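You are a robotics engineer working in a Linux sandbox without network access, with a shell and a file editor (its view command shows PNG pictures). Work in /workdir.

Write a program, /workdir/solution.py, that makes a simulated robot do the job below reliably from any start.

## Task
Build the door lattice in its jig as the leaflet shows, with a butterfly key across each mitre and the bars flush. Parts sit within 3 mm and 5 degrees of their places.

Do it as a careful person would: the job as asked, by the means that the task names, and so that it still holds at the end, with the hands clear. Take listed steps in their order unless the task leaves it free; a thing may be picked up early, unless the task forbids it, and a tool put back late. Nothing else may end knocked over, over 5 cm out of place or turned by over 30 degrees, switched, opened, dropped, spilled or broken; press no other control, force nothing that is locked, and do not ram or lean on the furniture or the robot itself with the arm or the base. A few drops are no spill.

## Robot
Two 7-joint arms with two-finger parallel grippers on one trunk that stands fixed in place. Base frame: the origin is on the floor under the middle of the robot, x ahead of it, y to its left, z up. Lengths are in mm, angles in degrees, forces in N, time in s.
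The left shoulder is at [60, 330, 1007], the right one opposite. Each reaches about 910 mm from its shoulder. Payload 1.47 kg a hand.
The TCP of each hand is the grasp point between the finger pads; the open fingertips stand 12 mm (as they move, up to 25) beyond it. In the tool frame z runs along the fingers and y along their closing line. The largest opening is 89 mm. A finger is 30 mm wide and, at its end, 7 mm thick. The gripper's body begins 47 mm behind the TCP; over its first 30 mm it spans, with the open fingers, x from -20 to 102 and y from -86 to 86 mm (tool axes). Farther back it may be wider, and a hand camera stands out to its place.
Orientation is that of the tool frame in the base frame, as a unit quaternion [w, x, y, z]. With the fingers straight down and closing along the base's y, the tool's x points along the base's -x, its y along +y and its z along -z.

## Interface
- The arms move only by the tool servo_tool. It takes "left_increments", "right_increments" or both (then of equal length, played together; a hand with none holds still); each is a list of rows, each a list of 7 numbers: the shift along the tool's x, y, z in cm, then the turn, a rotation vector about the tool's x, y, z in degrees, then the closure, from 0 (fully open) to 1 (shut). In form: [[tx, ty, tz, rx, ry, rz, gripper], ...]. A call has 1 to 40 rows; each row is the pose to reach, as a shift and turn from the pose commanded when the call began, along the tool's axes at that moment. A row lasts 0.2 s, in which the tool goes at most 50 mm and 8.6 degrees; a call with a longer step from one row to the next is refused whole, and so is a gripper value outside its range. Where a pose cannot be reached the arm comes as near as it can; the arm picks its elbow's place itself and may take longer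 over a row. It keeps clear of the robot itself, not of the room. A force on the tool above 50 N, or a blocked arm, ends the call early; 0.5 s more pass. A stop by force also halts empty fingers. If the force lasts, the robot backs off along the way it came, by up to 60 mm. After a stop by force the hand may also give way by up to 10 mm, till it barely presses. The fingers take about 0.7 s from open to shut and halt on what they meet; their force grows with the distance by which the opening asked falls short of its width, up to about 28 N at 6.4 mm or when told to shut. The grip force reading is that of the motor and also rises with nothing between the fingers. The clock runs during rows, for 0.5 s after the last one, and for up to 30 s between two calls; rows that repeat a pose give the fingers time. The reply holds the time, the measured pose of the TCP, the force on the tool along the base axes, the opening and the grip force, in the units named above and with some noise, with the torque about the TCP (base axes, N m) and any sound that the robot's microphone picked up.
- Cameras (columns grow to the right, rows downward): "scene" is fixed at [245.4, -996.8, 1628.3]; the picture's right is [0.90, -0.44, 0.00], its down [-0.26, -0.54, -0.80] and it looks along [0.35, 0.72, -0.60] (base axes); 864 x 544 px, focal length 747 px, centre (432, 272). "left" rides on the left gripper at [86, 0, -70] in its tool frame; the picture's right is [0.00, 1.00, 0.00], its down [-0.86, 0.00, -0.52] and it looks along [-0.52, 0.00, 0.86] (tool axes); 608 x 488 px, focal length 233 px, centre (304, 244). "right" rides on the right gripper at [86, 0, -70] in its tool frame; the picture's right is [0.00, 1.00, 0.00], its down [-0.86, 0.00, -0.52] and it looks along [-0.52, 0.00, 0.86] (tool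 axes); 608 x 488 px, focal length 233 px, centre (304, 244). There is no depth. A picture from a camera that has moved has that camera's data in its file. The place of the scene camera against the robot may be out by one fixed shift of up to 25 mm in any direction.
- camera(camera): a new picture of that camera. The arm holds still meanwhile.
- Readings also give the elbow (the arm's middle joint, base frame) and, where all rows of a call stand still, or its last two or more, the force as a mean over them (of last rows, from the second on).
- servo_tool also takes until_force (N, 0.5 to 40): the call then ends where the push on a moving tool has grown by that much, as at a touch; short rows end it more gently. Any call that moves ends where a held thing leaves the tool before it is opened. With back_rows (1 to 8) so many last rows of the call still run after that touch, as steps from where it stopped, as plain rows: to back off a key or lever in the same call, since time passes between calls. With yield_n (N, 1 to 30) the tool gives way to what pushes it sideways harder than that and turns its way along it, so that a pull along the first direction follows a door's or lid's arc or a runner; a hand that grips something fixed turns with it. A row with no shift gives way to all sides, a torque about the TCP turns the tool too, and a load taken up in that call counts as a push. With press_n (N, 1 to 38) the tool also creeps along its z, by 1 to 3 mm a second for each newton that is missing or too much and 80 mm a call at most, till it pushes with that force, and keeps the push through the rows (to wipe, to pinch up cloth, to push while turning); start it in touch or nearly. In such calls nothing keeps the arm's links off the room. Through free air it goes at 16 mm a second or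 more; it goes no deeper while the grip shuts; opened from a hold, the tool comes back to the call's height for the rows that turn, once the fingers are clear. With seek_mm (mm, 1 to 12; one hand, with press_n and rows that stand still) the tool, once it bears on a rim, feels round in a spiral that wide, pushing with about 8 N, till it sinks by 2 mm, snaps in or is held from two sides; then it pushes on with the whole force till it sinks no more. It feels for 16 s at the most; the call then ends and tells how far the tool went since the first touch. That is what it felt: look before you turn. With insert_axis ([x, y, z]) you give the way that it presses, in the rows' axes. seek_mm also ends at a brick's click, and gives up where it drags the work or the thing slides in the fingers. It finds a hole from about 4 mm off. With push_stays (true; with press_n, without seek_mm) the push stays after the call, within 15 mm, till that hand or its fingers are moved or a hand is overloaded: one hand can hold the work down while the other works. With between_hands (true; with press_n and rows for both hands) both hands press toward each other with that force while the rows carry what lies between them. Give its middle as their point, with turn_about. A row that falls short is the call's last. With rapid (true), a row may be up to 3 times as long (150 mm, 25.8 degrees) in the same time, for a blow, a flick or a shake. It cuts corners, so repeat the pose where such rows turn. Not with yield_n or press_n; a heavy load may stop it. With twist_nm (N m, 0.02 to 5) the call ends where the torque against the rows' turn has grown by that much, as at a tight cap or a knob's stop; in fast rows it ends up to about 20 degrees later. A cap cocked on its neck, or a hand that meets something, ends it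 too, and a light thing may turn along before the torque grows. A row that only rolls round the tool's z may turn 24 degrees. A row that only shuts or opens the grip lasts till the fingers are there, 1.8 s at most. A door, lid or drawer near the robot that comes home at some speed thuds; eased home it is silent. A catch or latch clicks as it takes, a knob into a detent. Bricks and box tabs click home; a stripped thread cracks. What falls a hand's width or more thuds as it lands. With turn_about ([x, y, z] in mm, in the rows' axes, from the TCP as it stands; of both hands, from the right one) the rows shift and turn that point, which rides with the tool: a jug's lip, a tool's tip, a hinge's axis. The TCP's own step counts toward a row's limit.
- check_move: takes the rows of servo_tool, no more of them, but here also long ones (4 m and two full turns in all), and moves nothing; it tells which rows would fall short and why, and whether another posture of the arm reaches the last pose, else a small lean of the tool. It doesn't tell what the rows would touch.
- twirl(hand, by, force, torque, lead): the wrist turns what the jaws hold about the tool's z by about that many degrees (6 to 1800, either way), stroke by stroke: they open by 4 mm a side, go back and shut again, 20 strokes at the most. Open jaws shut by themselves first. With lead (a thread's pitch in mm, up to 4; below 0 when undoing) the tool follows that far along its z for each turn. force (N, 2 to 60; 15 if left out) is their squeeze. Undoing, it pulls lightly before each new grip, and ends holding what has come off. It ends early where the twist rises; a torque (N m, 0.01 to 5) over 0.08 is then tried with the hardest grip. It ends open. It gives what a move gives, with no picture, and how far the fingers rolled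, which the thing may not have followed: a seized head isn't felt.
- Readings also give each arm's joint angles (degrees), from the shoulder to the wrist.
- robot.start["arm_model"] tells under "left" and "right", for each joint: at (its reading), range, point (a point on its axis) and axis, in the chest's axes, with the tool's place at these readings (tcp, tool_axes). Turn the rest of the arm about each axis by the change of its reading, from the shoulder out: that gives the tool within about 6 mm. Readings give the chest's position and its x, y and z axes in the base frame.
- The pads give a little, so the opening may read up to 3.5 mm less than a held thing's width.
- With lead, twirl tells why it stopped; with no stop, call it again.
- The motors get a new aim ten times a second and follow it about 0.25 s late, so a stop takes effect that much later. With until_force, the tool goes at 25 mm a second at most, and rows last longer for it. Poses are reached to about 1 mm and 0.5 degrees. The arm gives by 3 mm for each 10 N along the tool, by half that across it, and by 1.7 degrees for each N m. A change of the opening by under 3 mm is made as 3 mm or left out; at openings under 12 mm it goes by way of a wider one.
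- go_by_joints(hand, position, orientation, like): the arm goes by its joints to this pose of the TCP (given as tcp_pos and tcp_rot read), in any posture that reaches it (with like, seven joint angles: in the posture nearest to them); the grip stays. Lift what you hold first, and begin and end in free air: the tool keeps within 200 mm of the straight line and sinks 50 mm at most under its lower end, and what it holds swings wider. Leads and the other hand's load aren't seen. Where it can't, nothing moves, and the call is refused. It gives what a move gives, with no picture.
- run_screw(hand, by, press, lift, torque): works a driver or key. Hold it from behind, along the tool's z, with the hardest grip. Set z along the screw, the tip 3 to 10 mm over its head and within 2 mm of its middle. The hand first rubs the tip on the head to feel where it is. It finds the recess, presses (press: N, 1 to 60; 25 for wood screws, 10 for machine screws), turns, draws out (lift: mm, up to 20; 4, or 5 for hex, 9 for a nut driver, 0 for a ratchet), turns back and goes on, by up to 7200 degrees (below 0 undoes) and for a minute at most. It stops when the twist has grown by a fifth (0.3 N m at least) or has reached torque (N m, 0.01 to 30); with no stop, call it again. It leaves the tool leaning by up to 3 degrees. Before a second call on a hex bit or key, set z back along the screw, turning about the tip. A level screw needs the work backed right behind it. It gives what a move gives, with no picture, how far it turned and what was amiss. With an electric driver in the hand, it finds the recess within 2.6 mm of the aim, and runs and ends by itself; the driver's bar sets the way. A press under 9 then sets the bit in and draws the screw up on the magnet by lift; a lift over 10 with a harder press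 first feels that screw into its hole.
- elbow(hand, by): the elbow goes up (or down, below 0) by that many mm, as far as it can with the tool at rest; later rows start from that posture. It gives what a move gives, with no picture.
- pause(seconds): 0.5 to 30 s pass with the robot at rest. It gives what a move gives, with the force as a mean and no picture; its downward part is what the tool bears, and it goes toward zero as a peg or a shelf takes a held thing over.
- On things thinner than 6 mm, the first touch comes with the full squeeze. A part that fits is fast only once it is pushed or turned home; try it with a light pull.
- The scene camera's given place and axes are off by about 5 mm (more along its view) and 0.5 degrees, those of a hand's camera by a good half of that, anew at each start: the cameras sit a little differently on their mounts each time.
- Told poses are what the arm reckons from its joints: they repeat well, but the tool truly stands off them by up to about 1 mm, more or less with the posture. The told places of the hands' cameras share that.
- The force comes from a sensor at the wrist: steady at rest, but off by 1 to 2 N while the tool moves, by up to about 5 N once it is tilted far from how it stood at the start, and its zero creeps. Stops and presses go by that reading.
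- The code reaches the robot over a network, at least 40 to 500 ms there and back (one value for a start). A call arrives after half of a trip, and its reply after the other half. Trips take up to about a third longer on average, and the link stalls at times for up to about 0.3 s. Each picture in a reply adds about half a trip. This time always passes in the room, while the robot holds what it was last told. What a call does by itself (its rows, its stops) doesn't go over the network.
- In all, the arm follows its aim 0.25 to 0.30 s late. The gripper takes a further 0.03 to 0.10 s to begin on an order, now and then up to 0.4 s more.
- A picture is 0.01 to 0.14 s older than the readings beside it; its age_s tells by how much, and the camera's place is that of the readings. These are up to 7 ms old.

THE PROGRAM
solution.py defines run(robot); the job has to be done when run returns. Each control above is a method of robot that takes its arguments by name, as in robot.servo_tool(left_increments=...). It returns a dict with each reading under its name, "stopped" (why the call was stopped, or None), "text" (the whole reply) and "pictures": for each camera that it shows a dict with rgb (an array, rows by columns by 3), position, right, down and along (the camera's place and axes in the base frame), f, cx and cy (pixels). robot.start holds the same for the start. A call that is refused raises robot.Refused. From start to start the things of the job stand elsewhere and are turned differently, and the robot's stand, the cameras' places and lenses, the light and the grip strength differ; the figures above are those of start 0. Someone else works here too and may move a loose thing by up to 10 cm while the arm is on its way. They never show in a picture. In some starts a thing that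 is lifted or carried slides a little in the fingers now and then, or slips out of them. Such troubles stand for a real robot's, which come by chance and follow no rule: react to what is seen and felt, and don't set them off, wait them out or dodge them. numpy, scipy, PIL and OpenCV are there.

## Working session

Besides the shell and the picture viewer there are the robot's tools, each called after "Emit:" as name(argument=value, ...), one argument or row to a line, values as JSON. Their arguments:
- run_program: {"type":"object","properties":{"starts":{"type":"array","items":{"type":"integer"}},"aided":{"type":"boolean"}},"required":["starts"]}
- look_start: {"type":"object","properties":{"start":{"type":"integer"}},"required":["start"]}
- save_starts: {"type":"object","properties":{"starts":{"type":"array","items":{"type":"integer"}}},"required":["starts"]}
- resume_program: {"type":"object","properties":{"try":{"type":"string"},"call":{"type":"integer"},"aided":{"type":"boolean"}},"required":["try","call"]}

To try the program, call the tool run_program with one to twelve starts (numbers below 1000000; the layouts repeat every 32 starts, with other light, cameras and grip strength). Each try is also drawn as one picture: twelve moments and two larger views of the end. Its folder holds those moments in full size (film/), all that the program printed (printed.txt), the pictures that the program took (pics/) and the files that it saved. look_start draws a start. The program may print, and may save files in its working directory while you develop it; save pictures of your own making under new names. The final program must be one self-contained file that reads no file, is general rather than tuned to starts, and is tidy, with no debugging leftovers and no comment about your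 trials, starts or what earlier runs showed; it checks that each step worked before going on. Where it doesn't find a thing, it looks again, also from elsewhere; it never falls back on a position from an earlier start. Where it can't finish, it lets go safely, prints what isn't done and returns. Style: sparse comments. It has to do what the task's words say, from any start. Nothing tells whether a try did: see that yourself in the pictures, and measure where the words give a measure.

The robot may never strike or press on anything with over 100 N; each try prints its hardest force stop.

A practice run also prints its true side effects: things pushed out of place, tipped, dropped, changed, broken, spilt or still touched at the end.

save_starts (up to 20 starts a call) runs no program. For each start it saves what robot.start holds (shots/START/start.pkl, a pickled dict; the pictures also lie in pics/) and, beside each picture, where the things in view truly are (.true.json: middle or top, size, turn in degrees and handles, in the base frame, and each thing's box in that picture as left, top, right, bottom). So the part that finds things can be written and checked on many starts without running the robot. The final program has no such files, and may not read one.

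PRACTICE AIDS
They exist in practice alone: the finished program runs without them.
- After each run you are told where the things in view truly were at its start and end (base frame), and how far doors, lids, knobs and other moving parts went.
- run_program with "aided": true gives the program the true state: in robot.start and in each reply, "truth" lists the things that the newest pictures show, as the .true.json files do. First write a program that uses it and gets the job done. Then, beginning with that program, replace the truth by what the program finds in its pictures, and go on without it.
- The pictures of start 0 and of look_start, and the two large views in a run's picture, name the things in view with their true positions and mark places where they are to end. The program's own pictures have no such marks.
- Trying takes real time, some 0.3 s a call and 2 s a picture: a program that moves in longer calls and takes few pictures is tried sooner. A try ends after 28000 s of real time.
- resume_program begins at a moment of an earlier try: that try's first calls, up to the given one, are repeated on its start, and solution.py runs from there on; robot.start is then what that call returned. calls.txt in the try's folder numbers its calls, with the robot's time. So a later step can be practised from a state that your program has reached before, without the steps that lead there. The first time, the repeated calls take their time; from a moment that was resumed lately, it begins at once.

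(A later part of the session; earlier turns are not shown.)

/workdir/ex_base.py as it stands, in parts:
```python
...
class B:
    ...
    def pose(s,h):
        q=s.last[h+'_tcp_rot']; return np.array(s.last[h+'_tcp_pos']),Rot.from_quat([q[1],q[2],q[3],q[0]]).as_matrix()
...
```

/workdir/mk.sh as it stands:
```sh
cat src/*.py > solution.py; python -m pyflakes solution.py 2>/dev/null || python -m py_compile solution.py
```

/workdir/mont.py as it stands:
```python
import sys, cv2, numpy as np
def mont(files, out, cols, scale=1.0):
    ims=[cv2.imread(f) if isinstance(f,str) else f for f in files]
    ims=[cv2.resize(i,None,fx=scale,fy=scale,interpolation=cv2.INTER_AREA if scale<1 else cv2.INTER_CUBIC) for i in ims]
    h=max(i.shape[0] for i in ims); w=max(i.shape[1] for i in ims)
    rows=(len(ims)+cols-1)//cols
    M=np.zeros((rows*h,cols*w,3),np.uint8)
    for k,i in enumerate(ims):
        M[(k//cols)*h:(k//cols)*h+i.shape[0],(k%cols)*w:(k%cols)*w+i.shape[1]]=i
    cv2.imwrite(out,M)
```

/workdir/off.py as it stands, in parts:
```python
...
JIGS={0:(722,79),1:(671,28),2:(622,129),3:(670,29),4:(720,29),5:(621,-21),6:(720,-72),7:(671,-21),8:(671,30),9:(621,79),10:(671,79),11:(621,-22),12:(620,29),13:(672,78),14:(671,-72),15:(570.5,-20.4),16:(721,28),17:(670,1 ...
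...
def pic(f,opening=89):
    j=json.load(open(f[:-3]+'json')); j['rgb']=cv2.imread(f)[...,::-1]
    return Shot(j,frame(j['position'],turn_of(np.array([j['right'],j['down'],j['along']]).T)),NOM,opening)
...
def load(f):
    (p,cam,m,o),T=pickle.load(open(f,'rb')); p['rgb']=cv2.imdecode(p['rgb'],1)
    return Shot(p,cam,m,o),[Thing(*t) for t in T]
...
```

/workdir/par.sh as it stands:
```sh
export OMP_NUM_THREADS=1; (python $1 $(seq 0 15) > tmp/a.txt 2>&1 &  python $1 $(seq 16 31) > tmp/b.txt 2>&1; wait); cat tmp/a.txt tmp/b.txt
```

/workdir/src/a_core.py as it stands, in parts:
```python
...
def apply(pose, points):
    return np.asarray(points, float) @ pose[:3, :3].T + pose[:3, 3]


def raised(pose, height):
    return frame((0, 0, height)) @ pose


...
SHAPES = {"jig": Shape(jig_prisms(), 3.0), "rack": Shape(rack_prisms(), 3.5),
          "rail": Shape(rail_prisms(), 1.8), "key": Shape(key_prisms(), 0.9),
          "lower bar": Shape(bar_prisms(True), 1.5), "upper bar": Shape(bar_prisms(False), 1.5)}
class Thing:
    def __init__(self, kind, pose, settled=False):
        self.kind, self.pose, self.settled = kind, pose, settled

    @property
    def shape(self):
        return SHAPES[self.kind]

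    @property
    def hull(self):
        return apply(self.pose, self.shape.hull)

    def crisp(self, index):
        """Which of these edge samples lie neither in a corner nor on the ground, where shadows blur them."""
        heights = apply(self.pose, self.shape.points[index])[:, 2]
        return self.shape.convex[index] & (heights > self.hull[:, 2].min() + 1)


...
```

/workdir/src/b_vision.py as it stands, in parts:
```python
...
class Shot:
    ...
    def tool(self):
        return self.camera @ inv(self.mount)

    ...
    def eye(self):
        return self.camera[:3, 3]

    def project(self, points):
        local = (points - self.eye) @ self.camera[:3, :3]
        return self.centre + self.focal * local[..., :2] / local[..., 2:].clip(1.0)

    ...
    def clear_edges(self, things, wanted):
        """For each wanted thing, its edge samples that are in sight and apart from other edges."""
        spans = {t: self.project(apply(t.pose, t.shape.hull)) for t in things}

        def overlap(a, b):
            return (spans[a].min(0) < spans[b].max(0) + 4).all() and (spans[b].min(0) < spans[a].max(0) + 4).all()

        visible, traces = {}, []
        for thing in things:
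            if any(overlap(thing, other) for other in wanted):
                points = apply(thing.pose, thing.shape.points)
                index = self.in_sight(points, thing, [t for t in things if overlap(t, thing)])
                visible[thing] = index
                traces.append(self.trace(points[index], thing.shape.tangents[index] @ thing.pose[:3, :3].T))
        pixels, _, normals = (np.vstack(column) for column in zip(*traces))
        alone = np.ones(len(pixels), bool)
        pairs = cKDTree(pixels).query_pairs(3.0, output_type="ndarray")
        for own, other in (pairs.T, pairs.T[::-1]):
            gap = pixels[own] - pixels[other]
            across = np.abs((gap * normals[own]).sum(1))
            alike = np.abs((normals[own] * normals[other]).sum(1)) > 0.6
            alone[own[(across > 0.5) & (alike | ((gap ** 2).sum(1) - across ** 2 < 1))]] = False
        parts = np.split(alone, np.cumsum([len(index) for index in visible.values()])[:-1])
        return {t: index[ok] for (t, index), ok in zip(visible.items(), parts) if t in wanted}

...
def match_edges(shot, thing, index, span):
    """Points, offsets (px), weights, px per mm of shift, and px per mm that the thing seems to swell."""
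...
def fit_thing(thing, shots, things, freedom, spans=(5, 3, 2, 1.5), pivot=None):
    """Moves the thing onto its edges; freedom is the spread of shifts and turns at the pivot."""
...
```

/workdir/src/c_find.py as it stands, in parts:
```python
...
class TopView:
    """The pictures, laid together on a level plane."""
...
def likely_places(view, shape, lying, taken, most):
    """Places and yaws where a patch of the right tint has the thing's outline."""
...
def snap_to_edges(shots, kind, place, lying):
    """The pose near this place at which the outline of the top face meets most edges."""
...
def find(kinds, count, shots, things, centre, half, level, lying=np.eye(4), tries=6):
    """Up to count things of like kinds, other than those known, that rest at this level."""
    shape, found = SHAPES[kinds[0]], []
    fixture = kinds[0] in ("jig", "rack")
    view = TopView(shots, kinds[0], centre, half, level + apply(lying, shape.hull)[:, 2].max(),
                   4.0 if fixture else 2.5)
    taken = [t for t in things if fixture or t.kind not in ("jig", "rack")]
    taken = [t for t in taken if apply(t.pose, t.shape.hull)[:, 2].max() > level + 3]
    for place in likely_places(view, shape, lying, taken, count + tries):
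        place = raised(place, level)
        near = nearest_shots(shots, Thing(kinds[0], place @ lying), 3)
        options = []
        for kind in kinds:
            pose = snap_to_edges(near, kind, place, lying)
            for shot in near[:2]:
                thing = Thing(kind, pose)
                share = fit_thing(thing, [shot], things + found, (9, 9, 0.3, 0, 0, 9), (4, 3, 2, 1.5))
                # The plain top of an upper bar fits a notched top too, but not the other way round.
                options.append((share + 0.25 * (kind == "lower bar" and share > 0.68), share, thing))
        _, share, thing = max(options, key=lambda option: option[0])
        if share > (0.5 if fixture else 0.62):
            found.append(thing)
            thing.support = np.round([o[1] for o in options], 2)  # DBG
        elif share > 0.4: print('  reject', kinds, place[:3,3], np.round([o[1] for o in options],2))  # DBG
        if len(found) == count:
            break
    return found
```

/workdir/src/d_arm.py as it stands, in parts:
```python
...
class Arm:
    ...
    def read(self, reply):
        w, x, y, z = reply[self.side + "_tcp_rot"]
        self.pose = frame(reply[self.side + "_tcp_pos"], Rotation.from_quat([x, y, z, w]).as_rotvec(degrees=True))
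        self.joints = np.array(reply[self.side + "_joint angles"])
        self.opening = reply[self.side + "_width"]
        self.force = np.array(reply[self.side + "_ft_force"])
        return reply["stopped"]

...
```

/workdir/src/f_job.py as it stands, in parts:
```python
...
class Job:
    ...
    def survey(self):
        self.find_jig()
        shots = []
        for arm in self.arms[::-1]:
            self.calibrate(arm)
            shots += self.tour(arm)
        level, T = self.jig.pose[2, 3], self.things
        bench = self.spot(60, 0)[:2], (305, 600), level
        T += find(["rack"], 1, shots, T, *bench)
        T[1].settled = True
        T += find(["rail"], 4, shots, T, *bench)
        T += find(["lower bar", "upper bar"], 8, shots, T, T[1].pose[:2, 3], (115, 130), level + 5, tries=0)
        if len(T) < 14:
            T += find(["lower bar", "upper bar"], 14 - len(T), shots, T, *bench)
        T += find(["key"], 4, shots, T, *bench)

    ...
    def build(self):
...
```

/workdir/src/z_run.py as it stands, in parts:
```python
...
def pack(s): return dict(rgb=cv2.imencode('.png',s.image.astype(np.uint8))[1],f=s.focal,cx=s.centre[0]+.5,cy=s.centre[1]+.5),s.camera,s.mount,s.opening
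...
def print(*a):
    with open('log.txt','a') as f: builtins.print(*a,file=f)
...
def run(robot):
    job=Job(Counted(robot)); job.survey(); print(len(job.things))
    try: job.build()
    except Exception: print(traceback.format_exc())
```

View /workdir/tmp/a.png

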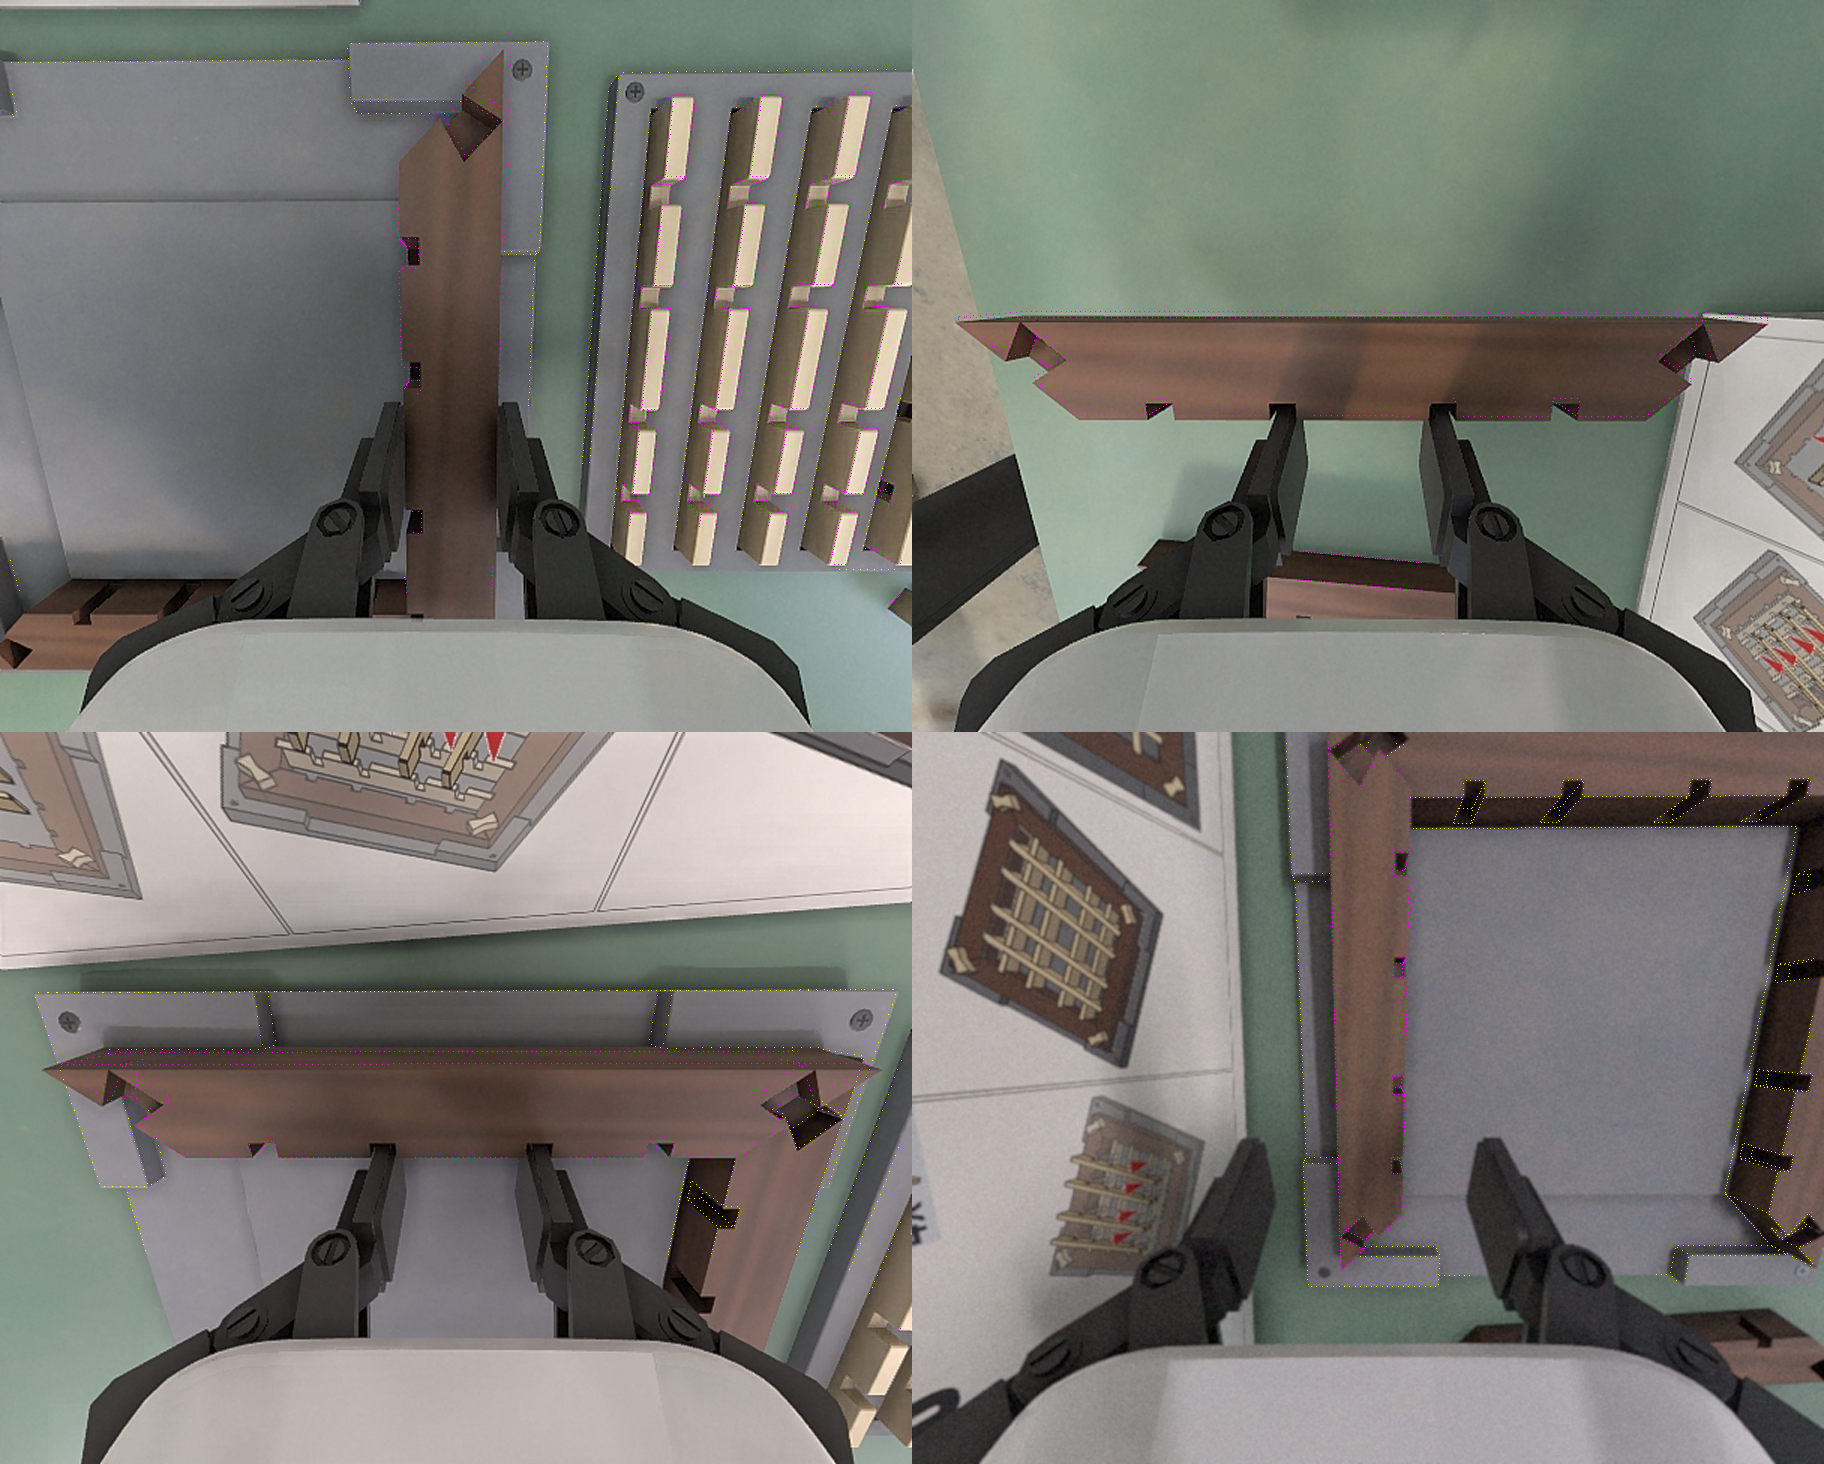

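```bash
cd /workdir && for n in 3 5 7 9 11 15; do echo "--- $n"; awk '/==/{h=$0} / seen /{if ($3<0.75) {if (h!="") print h; h=""; print}}' runs/016_start$n/log.txt | cut -c1-90; done; head -12 runs/016_start1[345]/log.txt | cut -c1-150
```

```text
--- 3
406 == upper bar 2 right (array([-12. ,   0. ,   6.8]), 0, 20, 8) 21 1.6
412 seen 0.0 [-0.05 -0.04 -0.   -0.    0.    0.05] drift [ 0.03 -0.24 -0.23 -0.02  0.01  0
428 == upper bar 3 right (array([-12. ,   0. ,   6.8]), 0, 20, 8) 16.6 1.7
432 seen 0.0 [-0.07  0.04  0.   -0.    0.    0.03] drift [-0.04 -0.45 -0.21  0.01 -0.01  0
434 seen 0.0 [ 0.2  -0.    0.   -0.   -0.    0.01] drift [-0.01 -0.33 -0.14  0.03 -0.01  0
450 == upper bar 4 right (array([-12. ,   0. ,   6.8]), 0, 20, 8) 21 1.4
454 seen 0.0 [ 0.25 -0.09  0.   -0.    0.    0.08] drift [-0.12 -0.36 -0.13  0.01 -0.01  0
456 seen 0.0 [ 0.15 -0.14  0.   -0.   -0.   -0.08] drift [-0.31 -0.24 -0.23  0.02 -0.03  0
--- 5
352 == lower bar 4 right (array([-12. ,   0. ,   6.8]), 0, 20, 8) 21 1.8
357 seen 0.74 [ 1.08  0.17 -0.1  -0.   -0.   -0.01] drift [-0.49 -0.18 -0.5   0.02 -0.01 -
359 seen 0.74 [-0.1   0.05 -0.2   0.   -0.   -0.03] drift [-0.36 -0.02 -0.38  0.01 -0.01 -
398 == upper bar 2 right (array([-12. ,   0. ,   6.8]), 0, 20, 8) 16.6 1.6
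402 seen 0.0 [-0.22 -0.04  0.   -0.    0.    0.38] drift [-0.22 -1.09 -0.02  0.02  0.02 -0
420 == upper bar 3 right (array([-12. ,   0. ,   6.8]), 0, 20, 8) 16.6 1.5
424 seen 0.0 [ 0.15  0.04 -0.   -0.   -0.    0.22] drift [-0.32 -0.89 -0.09  0.03  0.02 -0
426 seen 0.55 [ 0.36 -0.39 -0.12  0.   -0.   -0.21] drift [-0.24 -1.08  0.13  0.04  0.02 -
442 == upper bar 4 right (array([-12. ,   0. ,   6.8]), 0, 20, 8) 21 1.2
446 seen 0.0 [-0.3  -0.3  -0.   -0.    0.    0.47] drift [-0.16 -0.96 -0.03  0.04  0.02 -0
448 seen 0.55 [ 0.29 -0.76 -0.12  0.   -0.   -0.51] drift [ 0.1  -0.87  0.11  0.04  0.02 -
--- 7
--- 9
--- 11
240 == near left key right (array([0. , 7. , 9.5]), -90, 20, 27.7) 40.7 3.9
244 seen 0.72 [ 0.03 -0.28 -0.01 -0.   -0.    0.11] drift [ 0.04  0.53 -0.08 -0.01 -0.01 -
464 == upper bar 4 right (array([-12. ,   0. ,   6.8]), 0, 20, 8) 21 1.4
468 seen 0.0 [ 0.04 -0.15  0.    0.    0.    0.05] drift [-0.14  0.05  0.12 -0.   -0.    0
--- 15
366 == upper bar 2 right (array([-12. ,   0. ,   6.8]), 0, 20, 8) 21 1.2
370 seen 0.0 [-0.81  0.16 -0.   -0.   -0.    0.09] drift [ 0.18 -0.42  1.15 -0.1   0.02 -0
408 == upper bar 3 right (array([-12. ,   0. ,   6.8]), 0, 20, 8) 16.6 1.4
412 seen 0.0 [ 0.21 -0.03 -0.   -0.   -0.    0.38] drift [ 0.39 -0.62  0.23  0.01 -0.02  0
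414 seen 0.55 [ 0.11 -0.65 -0.07  0.   -0.   -0.43] drift [ 0.35 -0.55  0.32  0.03 -0.02  
433 == upper bar 4 right (array([-12. ,   0. ,   6.8]), 0, 20, 8) 21 1.2
437 seen 0.0 [-0.19 -0.29  0.    0.    0.    0.31] drift [ 0.29 -0.63  0.22  0.01 -0.01  0
439 seen 0.55 [ 0.04 -0.56  0.    0.    0.   -0.34] drift [ 0.3  -0.31  0.24  0.02 -0.02  
==> runs/016_start13/log.txt <==
mount 7 [-1.45  3.36  0.76  0.01 -0.07 -0.05 -4.46  2.13 -0.21 -0.02] rms [0.24 0.77 0.8  0.45 1.59 0.29]
mount 7 [-3.63  1.2  -5.89  0.11  0.18 -0.05  0.34  1.05  0.4   0.09] rms [0.68 0.95 0.97 0.99 1.89 0.4 ]
18
82 == near rail left (array([-10.9,   0. ,   5. ]), 0, 20, 32) 45 2.0
86 seen 0.99 [-0.02 -0.11  0.02 -0.   -0.   -0.03] drift [ 0. -0.  0. -0.  0.  0.]
87 down None [ 0.1   0.14 -0.26 -0.06 -0.04 -0.15] 45.3 [0.2 0.4 0.1]
88 seen 1.0 [ 0.1   0.13  0.05 -0.   -0.   -0.01] drift [-0.  0.  0.  0. -0. -0.]
89 down None [-0.11  0.17  0.04 -0.06 -0.04 -0.16] 45.3 [ 0.2  0.4 -0.1]
90 shut 32.0 [-0.7  0.1  1.1] [-0.08  0.17 -0.06 -0.06  0.07 -0.16]
92 held 1.0 slip [-0.03  0.12  0.   -0.    0.   -0.16] drift [ 0. -0.  0. -0. -0.  0.] w 32.0
97 held 0.99 slip [ 0.01 -0.05 -0.   -0.   -0.    0.01] drift [ 0.14  0.1  -0.1   0.   -0.01  0.02] w 32.0
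99 held 0.99 slip [-0.    0.01  0.   -0.    0.   -0.01] drift [ 0.02  0.29  0.01 -0.   -0.    0.01] w 32.0

==> runs/016_start14/log.txt <==
17 refused it found no way there; nothing moved [ 514.59 -132.53  840.7 ]
mount 7 [-1.67  2.25 -8.38 -0.16 -0.22  0.01 -1.52  2.29  0.72  0.05] rms [0.25 1.1  0.88 1.09 0.55 0.6 ]
mount 7 [-1.29  2.51  2.42  0.18  0.   -0.12  0.25  0.52 -1.42  0.  ] rms [0.72 0.84 0.64 1.03 0.62 0.36]
18
82 == near rail left (array([-10.9,   0. ,   5. ]), 0, 20, 32) 45 1.6
85 seen 1.0 [ 0.22 -0.25  0.1  -0.    0.    0.09] drift [ 0.  0.  0. -0. -0.  0.]
86 down None [-0.12  0.11 -0.22 -0.25  0.02  0.04] 44.9 [0.3 0.  0.1]
87 seen 1.0 [ 0.24  0.16  0.17 -0.   -0.    0.  ] drift [-0. -0.  0. -0.  0. -0.]
88 down None [-0.09  0.74 -0.46 -0.26  0.02  0.04] 44.9 [ 0.5 -0.1  0.3]
89 shut 32.0 [0.2 0.  0.1] [-0.14  0.64 -0.37 -0.13  0.12  0.06]
91 held 1.0 slip [-0.22  0.12 -0.   -0.    0.    0.05] drift [ 0.  0. -0. -0. -0.  0.] w 32.0
95 held 1.0 slip [-0.03 -0.06 -0.    0.    0.   -0.01] drift [-0.2  -0.09 -0.11  0.   -0.01 -0.02] w 32.0

==> runs/016_start15/log.txt <==
mount 7 [-0.38  0.64  1.31 -0.25 -0.12  0.21  0.68  0.74  0.32 -0.03] rms [0.72 1.32 1.55 1.06 0.76 0.8 ]
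mount 7 [-2.54  0.68 -1.06  0.08  0.04 -0.   -0.25  0.34  0.99  0.02] rms [0.81 1.46 1.57 0.56 0.6  0.46]
  reject ['lower bar', 'upper bar'] [ 594.65 -373.45  746.04] [0.21 0.22 0.47 0.5 ]
  reject ['lower bar', 'upper bar'] [ 594.65 -245.95  746.04] [0.56 0.55 0.5  0.5 ]
  reject ['lower bar', 'upper bar'] [ 595.28 -245.6   741.04] [0.37 0.62 0.39 0.4 ]
  reject ['lower bar', 'upper bar'] [345.28 219.4  741.04] [0.38 0.44 0.22 0.56]
16
77 == near rail left (array([-10.9,   0. ,   5. ]), 0, 20, 32) 45 1.5
80 seen 1.0 [ 0.2  -0.53  0.1  -0.    0.   -0.05] drift [-0.22  0.04 -0.02  0.   -0.01  0.  ]
81 down None [ 0.2  -0.58 -0.49 -0.04  0.04 -0.01] 44.8 [-0.2  0.6 -0.2]
82 seen 0.99 [-0.03  0.04  0.05 -0.    0.    0.01] drift [-0.17 -0.08 -0.01  0.   -0.01 -0.  ]
83 down None [ 0.15 -0.72 -0.13 -0.04  0.04  0.  ] 44.8 [-0.2  0.1  0.2]
```

```bash
cd /workdir && cat > v5.py <<'E'
from off import *
# show matched samples for loose thing nearest to the tool
ims=[]
def drawm(s,T,t,sc=3):
    im=cv2.resize((255*(s.image[...,::-1].clip(0,255)/255.)**.9).astype(np.uint8),None,fx=sc,fy=sc,interpolation=cv2.INTER_CUBIC)
    i=s.clear_edges(T,[t])[t]
    P,off,w,g,_=match_edges(s,t,i,3); near=np.abs(off)<.55+.25*np.linalg.norm(g,axis=1); cr=t.crisp(i); U=(s.project(P)+.5)*sc
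    for u,n,ww,c in zip(U.astype(int),near,w,cr): cv2.circle(im,tuple(map(int,u)),1 if c else 0,(0,255,0) if n and ww>0 else (0,0,255),-1)
    lo=(U.min(0)-60).clip(0).astype(int); hi=(U.max(0)+60).astype(int)
    return im[lo[1]:hi[1],lo[0]:hi[0]]
if __name__=='__main__':
  for a in sys.argv[1:]:
    r,n,c=a.split(':')
    s,T=load(f'runs/{r}_start{n}/s{int(c):04d}.pkl')
    t=min([t for t in T[2:]],key=lambda t:np.linalg.norm(t.pose[:2,3]-s.tool[:2,3]))
    ims.append(drawm(s,T,t))
  mont(ims,'tmp/a.png',6)
E
python v5.py 016:3:412 016:3:434 016:5:426 016:11:420 016:11:392 016:15:414
```

```text
(no output)
```

View /workdir/tmp/a.png

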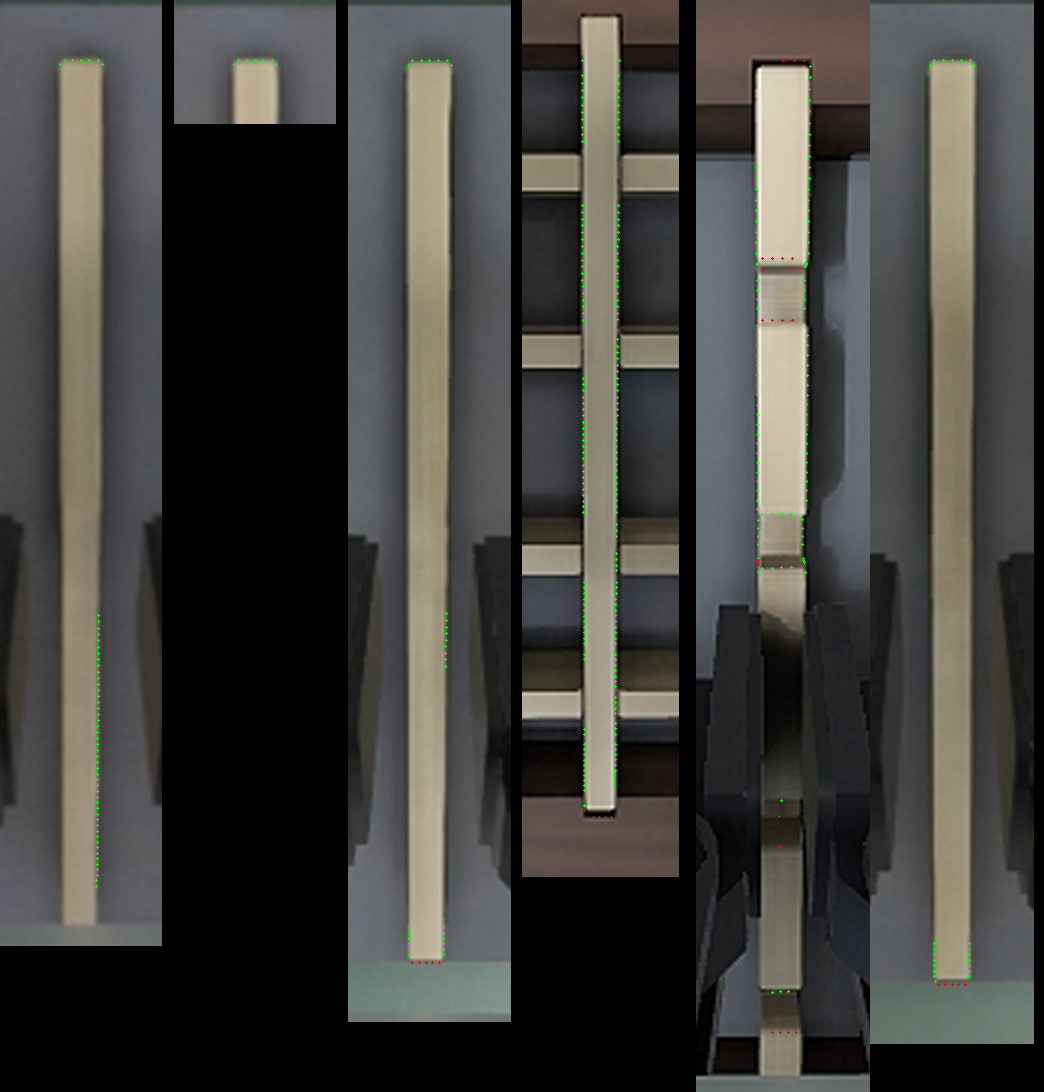

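```bash
cd /workdir && ls runs/016_start2/pics runs/012_start0/pics | head -50; ls -d runs/01[2-6]_* | wc -l; cat runs/016_start2/printed.txt | head -20; cat runs/016_start2/log.txt
```

```text
runs/012_start0/pics:
000_left.json
000_left.png
000_right.json
000_right.png
000_scene.json
000_scene.png
002_left.json
002_left.png
005_right.json
005_right.png
012_left.json
012_left.png
017_left.json
017_left.png
020_left.json
020_left.png
026_left.json
026_left.png
034_left.json
034_left.png
037_left.json
037_left.png
041_left.json
041_left.png
044_left.json
044_left.png
047_left.json
047_left.png
049_left.json
049_left.png
051_left.json
051_left.png
054_left.json
054_left.png
056_left.json
056_left.png
066_right.json
066_right.png
071_right.json
071_right.png
074_right.json
074_right.png
080_right.json
080_right.png
086_right.json
086_right.png
090_right.json
090_right.png
094_right.json
46
Traceback (most recent call last):
  File "solution.py", line 1108, in run
    job=Job(Counted(robot)); job.survey(); print(len(job.things))
                             ~~~~~~~~~~^^
  File "solution.py", line 966, in survey
    self.find_jig()
    ~~~~~~~~~~~~~^^
  File "solution.py", line 942, in find_jig
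    raise Trouble("the jig wasn't found")
<run_path>.Trouble: the jig wasn't found
  reject ['jig'] [620. 132. 740.] [0.47]
```

```bash
cd /workdir && cat > t5.py <<'E'
from off import *
for d in sorted(glob.glob('runs/01[2-6]_*')):
    n=int(d.split('start')[1])
    if n not in map(int,sys.argv[1:]): continue
    fs=[f for f in sorted(glob.glob(d+'/pics/*.png')) if '000_' not in f and 'scene' not in f][:6 if d=='runs/016_start2' else 2]
    out=[]
    for f in fs:
        s=pic(f); view=TopView([s],'jig',(650,0),(350,500),740+16,4.)
        best=(0,0,0)
        for pl in likely_places(view,SHAPES['jig'],np.eye(4),[],3):
            pl=raised(pl,740); pose=snap_to_edges([s],'jig',pl,np.eye(4))
            t=Thing('jig',pose); a=fit_thing(t,[s],[],(9,9,.3,0,0,9),(4,3,2,1.5))
            t=Thing('jig',pose); b=fit_thing(t,[s],[],(9,9,9,.5,.5,9),(6,4,3,2,1.5))
            e=np.linalg.norm(t.pose[:2,3]-JIGS[n])
            out.append(f'{"*" if e<25 else "-"}{a:.2f}/{b:.2f}')
        out.append('|')
    print(d[5:],*out,flush=True)
E
sh par.sh t5.py
```

```text
012_start0 *0.89/0.89 -0.25/0.22 -0.15/0.15 | *0.35/0.89 -0.15/0.18 -0.21/0.44 |
012_start1 *0.98/1.00 -0.21/0.20 -0.10/0.05 | *0.80/0.98 -0.35/0.34 -0.22/0.21 |
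012_start10 *0.75/0.96 -0.18/0.18 -0.23/0.22 | *0.75/0.93 -0.15/0.25 -0.20/0.13 |
012_start15 *0.99/0.99 -0.31/0.16 -0.17/0.16 | *0.99/0.98 -0.21/0.19 -0.14/0.14 |
012_start2 *0.19/0.99 -0.36/0.41 -0.19/0.16 | *0.33/0.97 -0.18/0.17 -0.18/0.24 |
012_start3 *0.38/0.95 -0.02/0.08 -0.19/0.13 | *0.72/0.98 -0.03/0.15 -0.02/0.07 |
012_start4 *0.33/0.92 -0.07/0.04 -0.19/0.20 | *0.80/0.88 -0.33/0.26 -0.10/0.08 |
012_start5 *1.00/0.99 -0.29/0.36 -0.07/0.07 | *0.71/1.00 -0.13/0.07 -0.14/0.14 |
012_start6 *0.99/0.99 -0.13/0.18 -0.05/0.08 | *0.98/0.99 -0.21/0.24 -0.02/0.06 |
012_start7 *0.85/0.97 -0.13/0.14 -0.16/0.13 | *0.50/0.88 -0.33/0.38 -0.16/0.16 |
012_start8 *0.73/0.99 -0.23/0.12 -0.04/0.13 | *0.74/0.99 -0.17/0.16 -0.35/0.29 |
012_start9 *0.90/0.95 -0.19/0.09 -0.09/0.09 | *0.57/0.95 -0.17/0.22 -0.17/0.24 |
013_start11 *0.98/0.98 -0.25/0.29 -0.22/0.20 | *0.98/0.99 -0.19/0.23 -0.09/0.16 |
013_start12 *0.99/0.99 -0.32/0.33 -0.10/0.10 | *0.98/0.98 -0.27/0.32 -0.08/0.17 |
013_start13 *0.15/0.99 -0.18/0.22 -0.03/0.08 | *0.93/0.98 -0.09/0.21 -0.18/0.16 |
013_start14 *0.89/0.90 -0.04/0.02 -0.03/0.10 | *0.27/0.93 -0.17/0.19 -0.14/0.10 |
015_start12 *0.99/0.99 -0.33/0.31 -0.10/0.14 | *0.98/0.99 -0.33/0.36 -0.01/0.18 |
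015_start4 *0.14/0.95 -0.14/0.19 -0.06/0.06 | *0.75/0.91 -0.29/0.25 -0.05/0.10 |
016_start0 *0.89/0.89 -0.25/0.22 -0.15/0.15 | *0.40/0.86 -0.14/0.15 -0.21/0.46 |
016_start10 *0.78/0.96 -0.21/0.16 -0.19/0.16 | *0.86/0.91 -0.20/0.25 -0.17/0.13 |
016_start11 *0.96/0.98 -0.22/0.33 -0.19/0.21 | *0.99/0.98 -0.27/0.26 -0.11/0.13 |
016_start13 *0.07/0.99 -0.18/0.22 -0.12/0.08 | *0.92/0.93 -0.28/0.31 -0.24/0.32 |
016_start14 *0.87/0.88 -0.03/0.08 -0.10/0.06 | *0.46/0.90 -0.18/0.22 -0.12/0.10 |
016_start15 *1.00/0.99 -0.34/0.19 -0.21/0.21 | *0.97/0.97 -0.24/0.24 -0.09/0.32 |
016_start2 *0.20/0.99 -0.21/0.39 -0.13/0.15 | *0.36/0.96 -0.15/0.18 -0.21/0.18 | *0.47/0.96 -0.20/0.41 -0.17/0.15 | *0.31/0.94 -0.16/0.13 -0.28/0.28 | *0.39/1.00 -0.18/0.16 -0.24/0.21 | *0.36/0.97 -0.17/0.16 -0.24/0.24 |
016_start3 *0.16/0.96 -0.12/0.08 -0.15/0.13 | *0.70/0.98 -0.05/0.08 -0.07/0.05 |
016_start5 *1.00/1.00 -0.26/0.36 -0.11/0.11 | *0.66/1.00 -0.24/0.25 -0.12/0.18 |
016_start7 *0.83/0.94 -0.07/0.04 -0.19/0.17 | *0.50/0.87 -0.22/0.24 -0.22/0.14 |
016_start8 *0.81/0.99 -0.22/0.15 -0.05/0.12 | *0.75/0.99 -0.14/0.17 -0.28/0.31 |
016_start9 *0.90/0.92 -0.21/0.09 -0.10/0.10 | *0.38/0.98 -0.10/0.15 -0.17/0.24 |
013_start16 *1.00/1.00 -0.04/0.08 -0.22/0.21 | *0.97/0.99 -0.32/0.34 -0.15/0.10 |
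013_start17 *0.85/0.83 -0.21/0.15 -0.25/0.18 | *0.86/0.86 -0.13/0.14 -0.15/0.25 |
013_start18 *0.92/0.94 -0.16/0.15 -0.07/0.08 | *0.72/0.87 -0.14/0.20 -0.09/0.12 |
013_start19 *0.74/0.99 -0.20/0.32 -0.12/0.12 | *0.97/0.98 -0.33/0.33 -0.04/0.14 |
013_start20 *0.11/0.94 -0.22/0.19 -0.08/0.08 | *0.96/0.96 -0.28/0.25 -0.27/0.29 |
013_start21 *0.74/0.99 -0.19/0.13 -0.11/0.16 | *0.77/0.82 -0.23/0.23 -0.21/0.14 |
014_start22 *0.99/0.99 -0.17/0.14 -0.08/0.05 | *0.99/0.99 -0.34/0.33 -0.24/0.31 |
014_start23 *0.85/0.99 -0.17/0.13 -0.07/0.11 | *0.24/0.92 -0.22/0.33 -0.17/0.32 |
014_start24 *0.74/0.99 -0.19/0.34 -0.14/0.07 | *0.93/0.97 -0.10/0.20 -0.00/0.06 |
014_start25 *1.00/1.00 -0.16/0.16 -0.14/0.14 | *0.62/0.99 -0.18/0.29 -0.24/0.22 |
014_start26 *0.97/0.99 -0.10/0.18 -0.07/0.09 | *0.92/0.96 -0.21/0.20 -0.15/0.19 |
014_start27 *0.26/0.73 -0.15/0.16 -0.10/0.09 | *0.73/0.79 -0.21/0.23 -0.17/0.40 |
014_start28 *0.85/0.84 -0.28/0.25 -0.11/0.07 | *0.87/0.85 -0.17/0.17 -0.09/0.07 |
014_start29 *0.94/0.94 -0.28/0.31 -0.13/0.15 | *0.68/0.98 -0.11/0.09 -0.20/0.24 |
014_start30 *0.92/1.00 -0.19/0.17 -0.12/0.08 | *0.82/0.99 -0.21/0.32 -0.36/0.37 |
014_start31 *0.05/1.00 -0.21/0.20 -0.18/0.18 | *0.86/0.88 -0.34/0.34 -0.17/0.23 |
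```

```bash
cd /workdir && python - <<'E'
import re
p='src/b_vision.py'; s=open(p).read()
s=s.replace("""        visible, traces = {}, []
        for thing in things:
            if any(overlap(thing, other) for other in wanted):
""","""        visible, traces = {}, []
        for thing in things:
            if any(overlap(thing, other) and (thing.pale or not other.pale) for other in wanted):
""")
open(p,'w').write(s)
p='src/a_core.py'; s=open(p).read()
s=s.replace("""    @property
    def hull(self):
        return apply(self.pose, self.shape.hull)
""","""    @property
    def hull(self):
        return apply(self.pose, self.shape.hull)

    @property
    def pale(self):
        return self.kind in ("key", "lower bar", "upper bar")
""")
open(p,'w').write(s)
p='src/c_find.py'; s=open(p).read()
s=s.replace("""share = fit_thing(thing, [shot], things + found, (9, 9, 0.3, 0, 0, 9), (4, 3, 2, 1.5))""","""share = fit_thing(thing, [shot], things + found, (9, 9, 9, 0.5, 0.5, 9) if kind == "jig" else (9, 9, 0.3, 0, 0, 9), (6, 4, 3, 2, 1.5) if kind == "jig" else (4, 3, 2, 1.5))""")
s=s.replace("share > (0.5 if fixture else 0.62)","share > (0.5 if kind == 'rack' else 0.62)")
open(p,'w').write(s)
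p='src/f_job.py'; s=open(p).read()
s=s.replace("""        level, T = self.jig.pose[2, 3], self.things
""","""        pickle.dump((self.jig.pose, [pack(s) for s in shots]), open('tour2.pkl', 'wb')); return  # DBG
        level, T = self.jig.pose[2, 3], self.things
""")
open(p,'w').write(s)
p='src/z_run.py'; s=open(p).read()
s=s.replace("    try: job.build()","    try: pass")
open(p,'w').write(s)
E
sh mk.sh; cp -r src tmp/src_v1
```

```text
(no output)
```

Emit:
run_program(
  starts=[32,33,34,35,36,37,38,39,40,41,42,43],
)

```text
start 32: the program ran to its end; ended at 108 s after 84 calls; force stops 0; side effects: none; picture: runs/017_start32/film.png
truly, at the start (base frame, mm): 
truly, at the end (base frame, mm):

start 33: the program ran to its end; ended at 113 s after 78 calls; force stops 0; side effects: none; picture: runs/017_start33/film.png
truly, at the start (base frame, mm): 
truly, at the end (base frame, mm):

start 34: the program ran to its end; ended at 114 s after 82 calls; force stops 0; side effects: none; picture: runs/017_start34/film.png
truly, at the start (base frame, mm): 
truly, at the end (base frame, mm):

start 35: the program ran to its end; ended at 117 s after 80 calls; force stops 0; side effects: none; picture: runs/017_start35/film.png
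truly, at the start (base frame, mm): 
truly, at the end (base frame, mm):

start 36: the program ran to its end; ended at 101 s after 83 calls; force stops 0; side effects: none; picture: runs/017_start36/film.png
truly, at the start (base frame, mm): 
truly, at the end (base frame, mm):

start 37: the program ran to its end; ended at 119 s after 77 calls; force stops 0; side effects: none; picture: runs/017_start37/film.png
truly, at the start (base frame, mm): 
truly, at the end (base frame, mm):

start 38: the program ran to its end; ended at 121 s after 85 calls; force stops 0; side effects: none; picture: runs/017_start38/film.png
truly, at the start (base frame, mm): 
truly, at the end (base frame, mm):

start 39: the program ran to its end; ended at 110 s after 79 calls; force stops 0; side effects: none; picture: runs/017_start39/film.png
truly, at the start (base frame, mm): 
truly, at the end (base frame, mm):

start 40: the program ran to its end; ended at 117 s after 79 calls; force stops 0; side effects: none; picture: runs/017_start40/film.png
truly, at the start (base frame, mm): 
truly, at the end (base frame, mm):

start 41: the program ran to its end; ended at 111 s after 79 calls; force stops 0; side effects: none; picture: runs/017_start41/film.png
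truly, at the start (base frame, mm): 
truly, at the end (base frame, mm):

start 42: the program ran to its end; ended at 108 s after 83 calls; force stops 0; side effects: none; picture: runs/017_start42/film.png
truly, at the start (base frame, mm): 
truly, at the end (base frame, mm):

start 43: the program ran to its end; ended at 103 s after 77 calls; force stops 0; side effects: none; picture: runs/017_start43/film.png
truly, at the start (base frame, mm): 
truly, at the end (base frame, mm):
```

Emit:
run_program(
  starts=[44,45,46,47,48,49,50,51,52,53],
)

```text
start 44: the program ran to its end; ended at 117 s after 77 calls; force stops 0; side effects: none; picture: runs/018_start44/film.png
truly, at the start (base frame, mm): 
truly, at the end (base frame, mm):

start 45: the program ran to its end; ended at 122 s after 82 calls; force stops 0; side effects: none; picture: runs/018_start45/film.png
truly, at the start (base frame, mm): 
truly, at the end (base frame, mm):

start 46: the program ran to its end; ended at 105 s after 81 calls; force stops 0; side effects: none; picture: runs/018_start46/film.png
truly, at the start (base frame, mm): 
truly, at the end (base frame, mm):

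start 47: the program ran to its end; ended at 112 s after 77 calls; force stops 0; side effects: none; picture: runs/018_start47/film.png
truly, at the start (base frame, mm): 
truly, at the end (base frame, mm):

start 48: the program ran to its end; ended at 107 s after 83 calls; force stops 0; side effects: none; picture: runs/018_start48/film.png
truly, at the start (base frame, mm): 
truly, at the end (base frame, mm):

start 49: the program ran to its end; ended at 122 s after 84 calls; force stops 0; side effects: none; picture: runs/018_start49/film.png
truly, at the start (base frame, mm): 
truly, at the end (base frame, mm):

start 50: the program ran to its end; ended at 112 s after 83 calls; force stops 0; side effects: none; picture: runs/018_start50/film.png
truly, at the start (base frame, mm): 
truly, at the end (base frame, mm):

start 51: the program ran to its end; ended at 99 s after 79 calls; force stops 0; side effects: none; picture: runs/018_start51/film.png
truly, at the start (base frame, mm): 
truly, at the end (base frame, mm):

start 52: the program ran to its end; ended at 116 s after 83 calls; force stops 0; side effects: none; picture: runs/018_start52/film.png
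truly, at the start (base frame, mm): 
truly, at the end (base frame, mm):

start 53: the program ran to its end; ended at 114 s after 79 calls; force stops 0; side effects: none; picture: runs/018_start53/film.png
truly, at the start (base frame, mm): 
truly, at the end (base frame, mm):
```

Emit:
run_program(
  starts=[54,55,56,57,58,59,60,61,62,63],
)

```text
start 54: the program ran to its end; ended at 113 s after 82 calls; force stops 0; side effects: none; picture: runs/019_start54/film.png
truly, at the start (base frame, mm): 
truly, at the end (base frame, mm):

start 55: the program ran to its end; ended at 121 s after 82 calls; force stops 0; side effects: none; picture: runs/019_start55/film.png
truly, at the start (base frame, mm): 
truly, at the end (base frame, mm):

start 56: the program ran to its end; ended at 112 s after 85 calls; force stops 0; side effects: none; picture: runs/019_start56/film.png
truly, at the start (base frame, mm): 
truly, at the end (base frame, mm):

start 57: the program ran to its end; ended at 104 s after 79 calls; force stops 0; side effects: none; picture: runs/019_start57/film.png
truly, at the start (base frame, mm): 
truly, at the end (base frame, mm):

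start 58: the program ran to its end; ended at 139 s after 84 calls; force stops 0; side effects: none; picture: runs/019_start58/film.png
truly, at the start (base frame, mm): 
truly, at the end (base frame, mm):

start 59: the program ran to its end; ended at 113 s after 77 calls; force stops 0; side effects: none; picture: runs/019_start59/film.png
truly, at the start (base frame, mm): 
truly, at the end (base frame, mm):

start 60: the program ran to its end; ended at 117 s after 84 calls; force stops 0; side effects: none; picture: runs/019_start60/film.png
truly, at the start (base frame, mm): 
truly, at the end (base frame, mm):

start 61: the program ran to its end; ended at 126 s after 83 calls; force stops 0; side effects: none; picture: runs/019_start61/film.png
truly, at the start (base frame, mm): 
truly, at the end (base frame, mm):

start 62: the program ran to its end; ended at 111 s after 84 calls; force stops 0; side effects: none; picture: runs/019_start62/film.png
truly, at the start (base frame, mm): 
truly, at the end (base frame, mm):

start 63: the program ran to its end; ended at 119 s after 79 calls; force stops 0; side effects: none; picture: runs/019_start63/film.png
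truly, at the start (base frame, mm): 
truly, at the end (base frame, mm):
```

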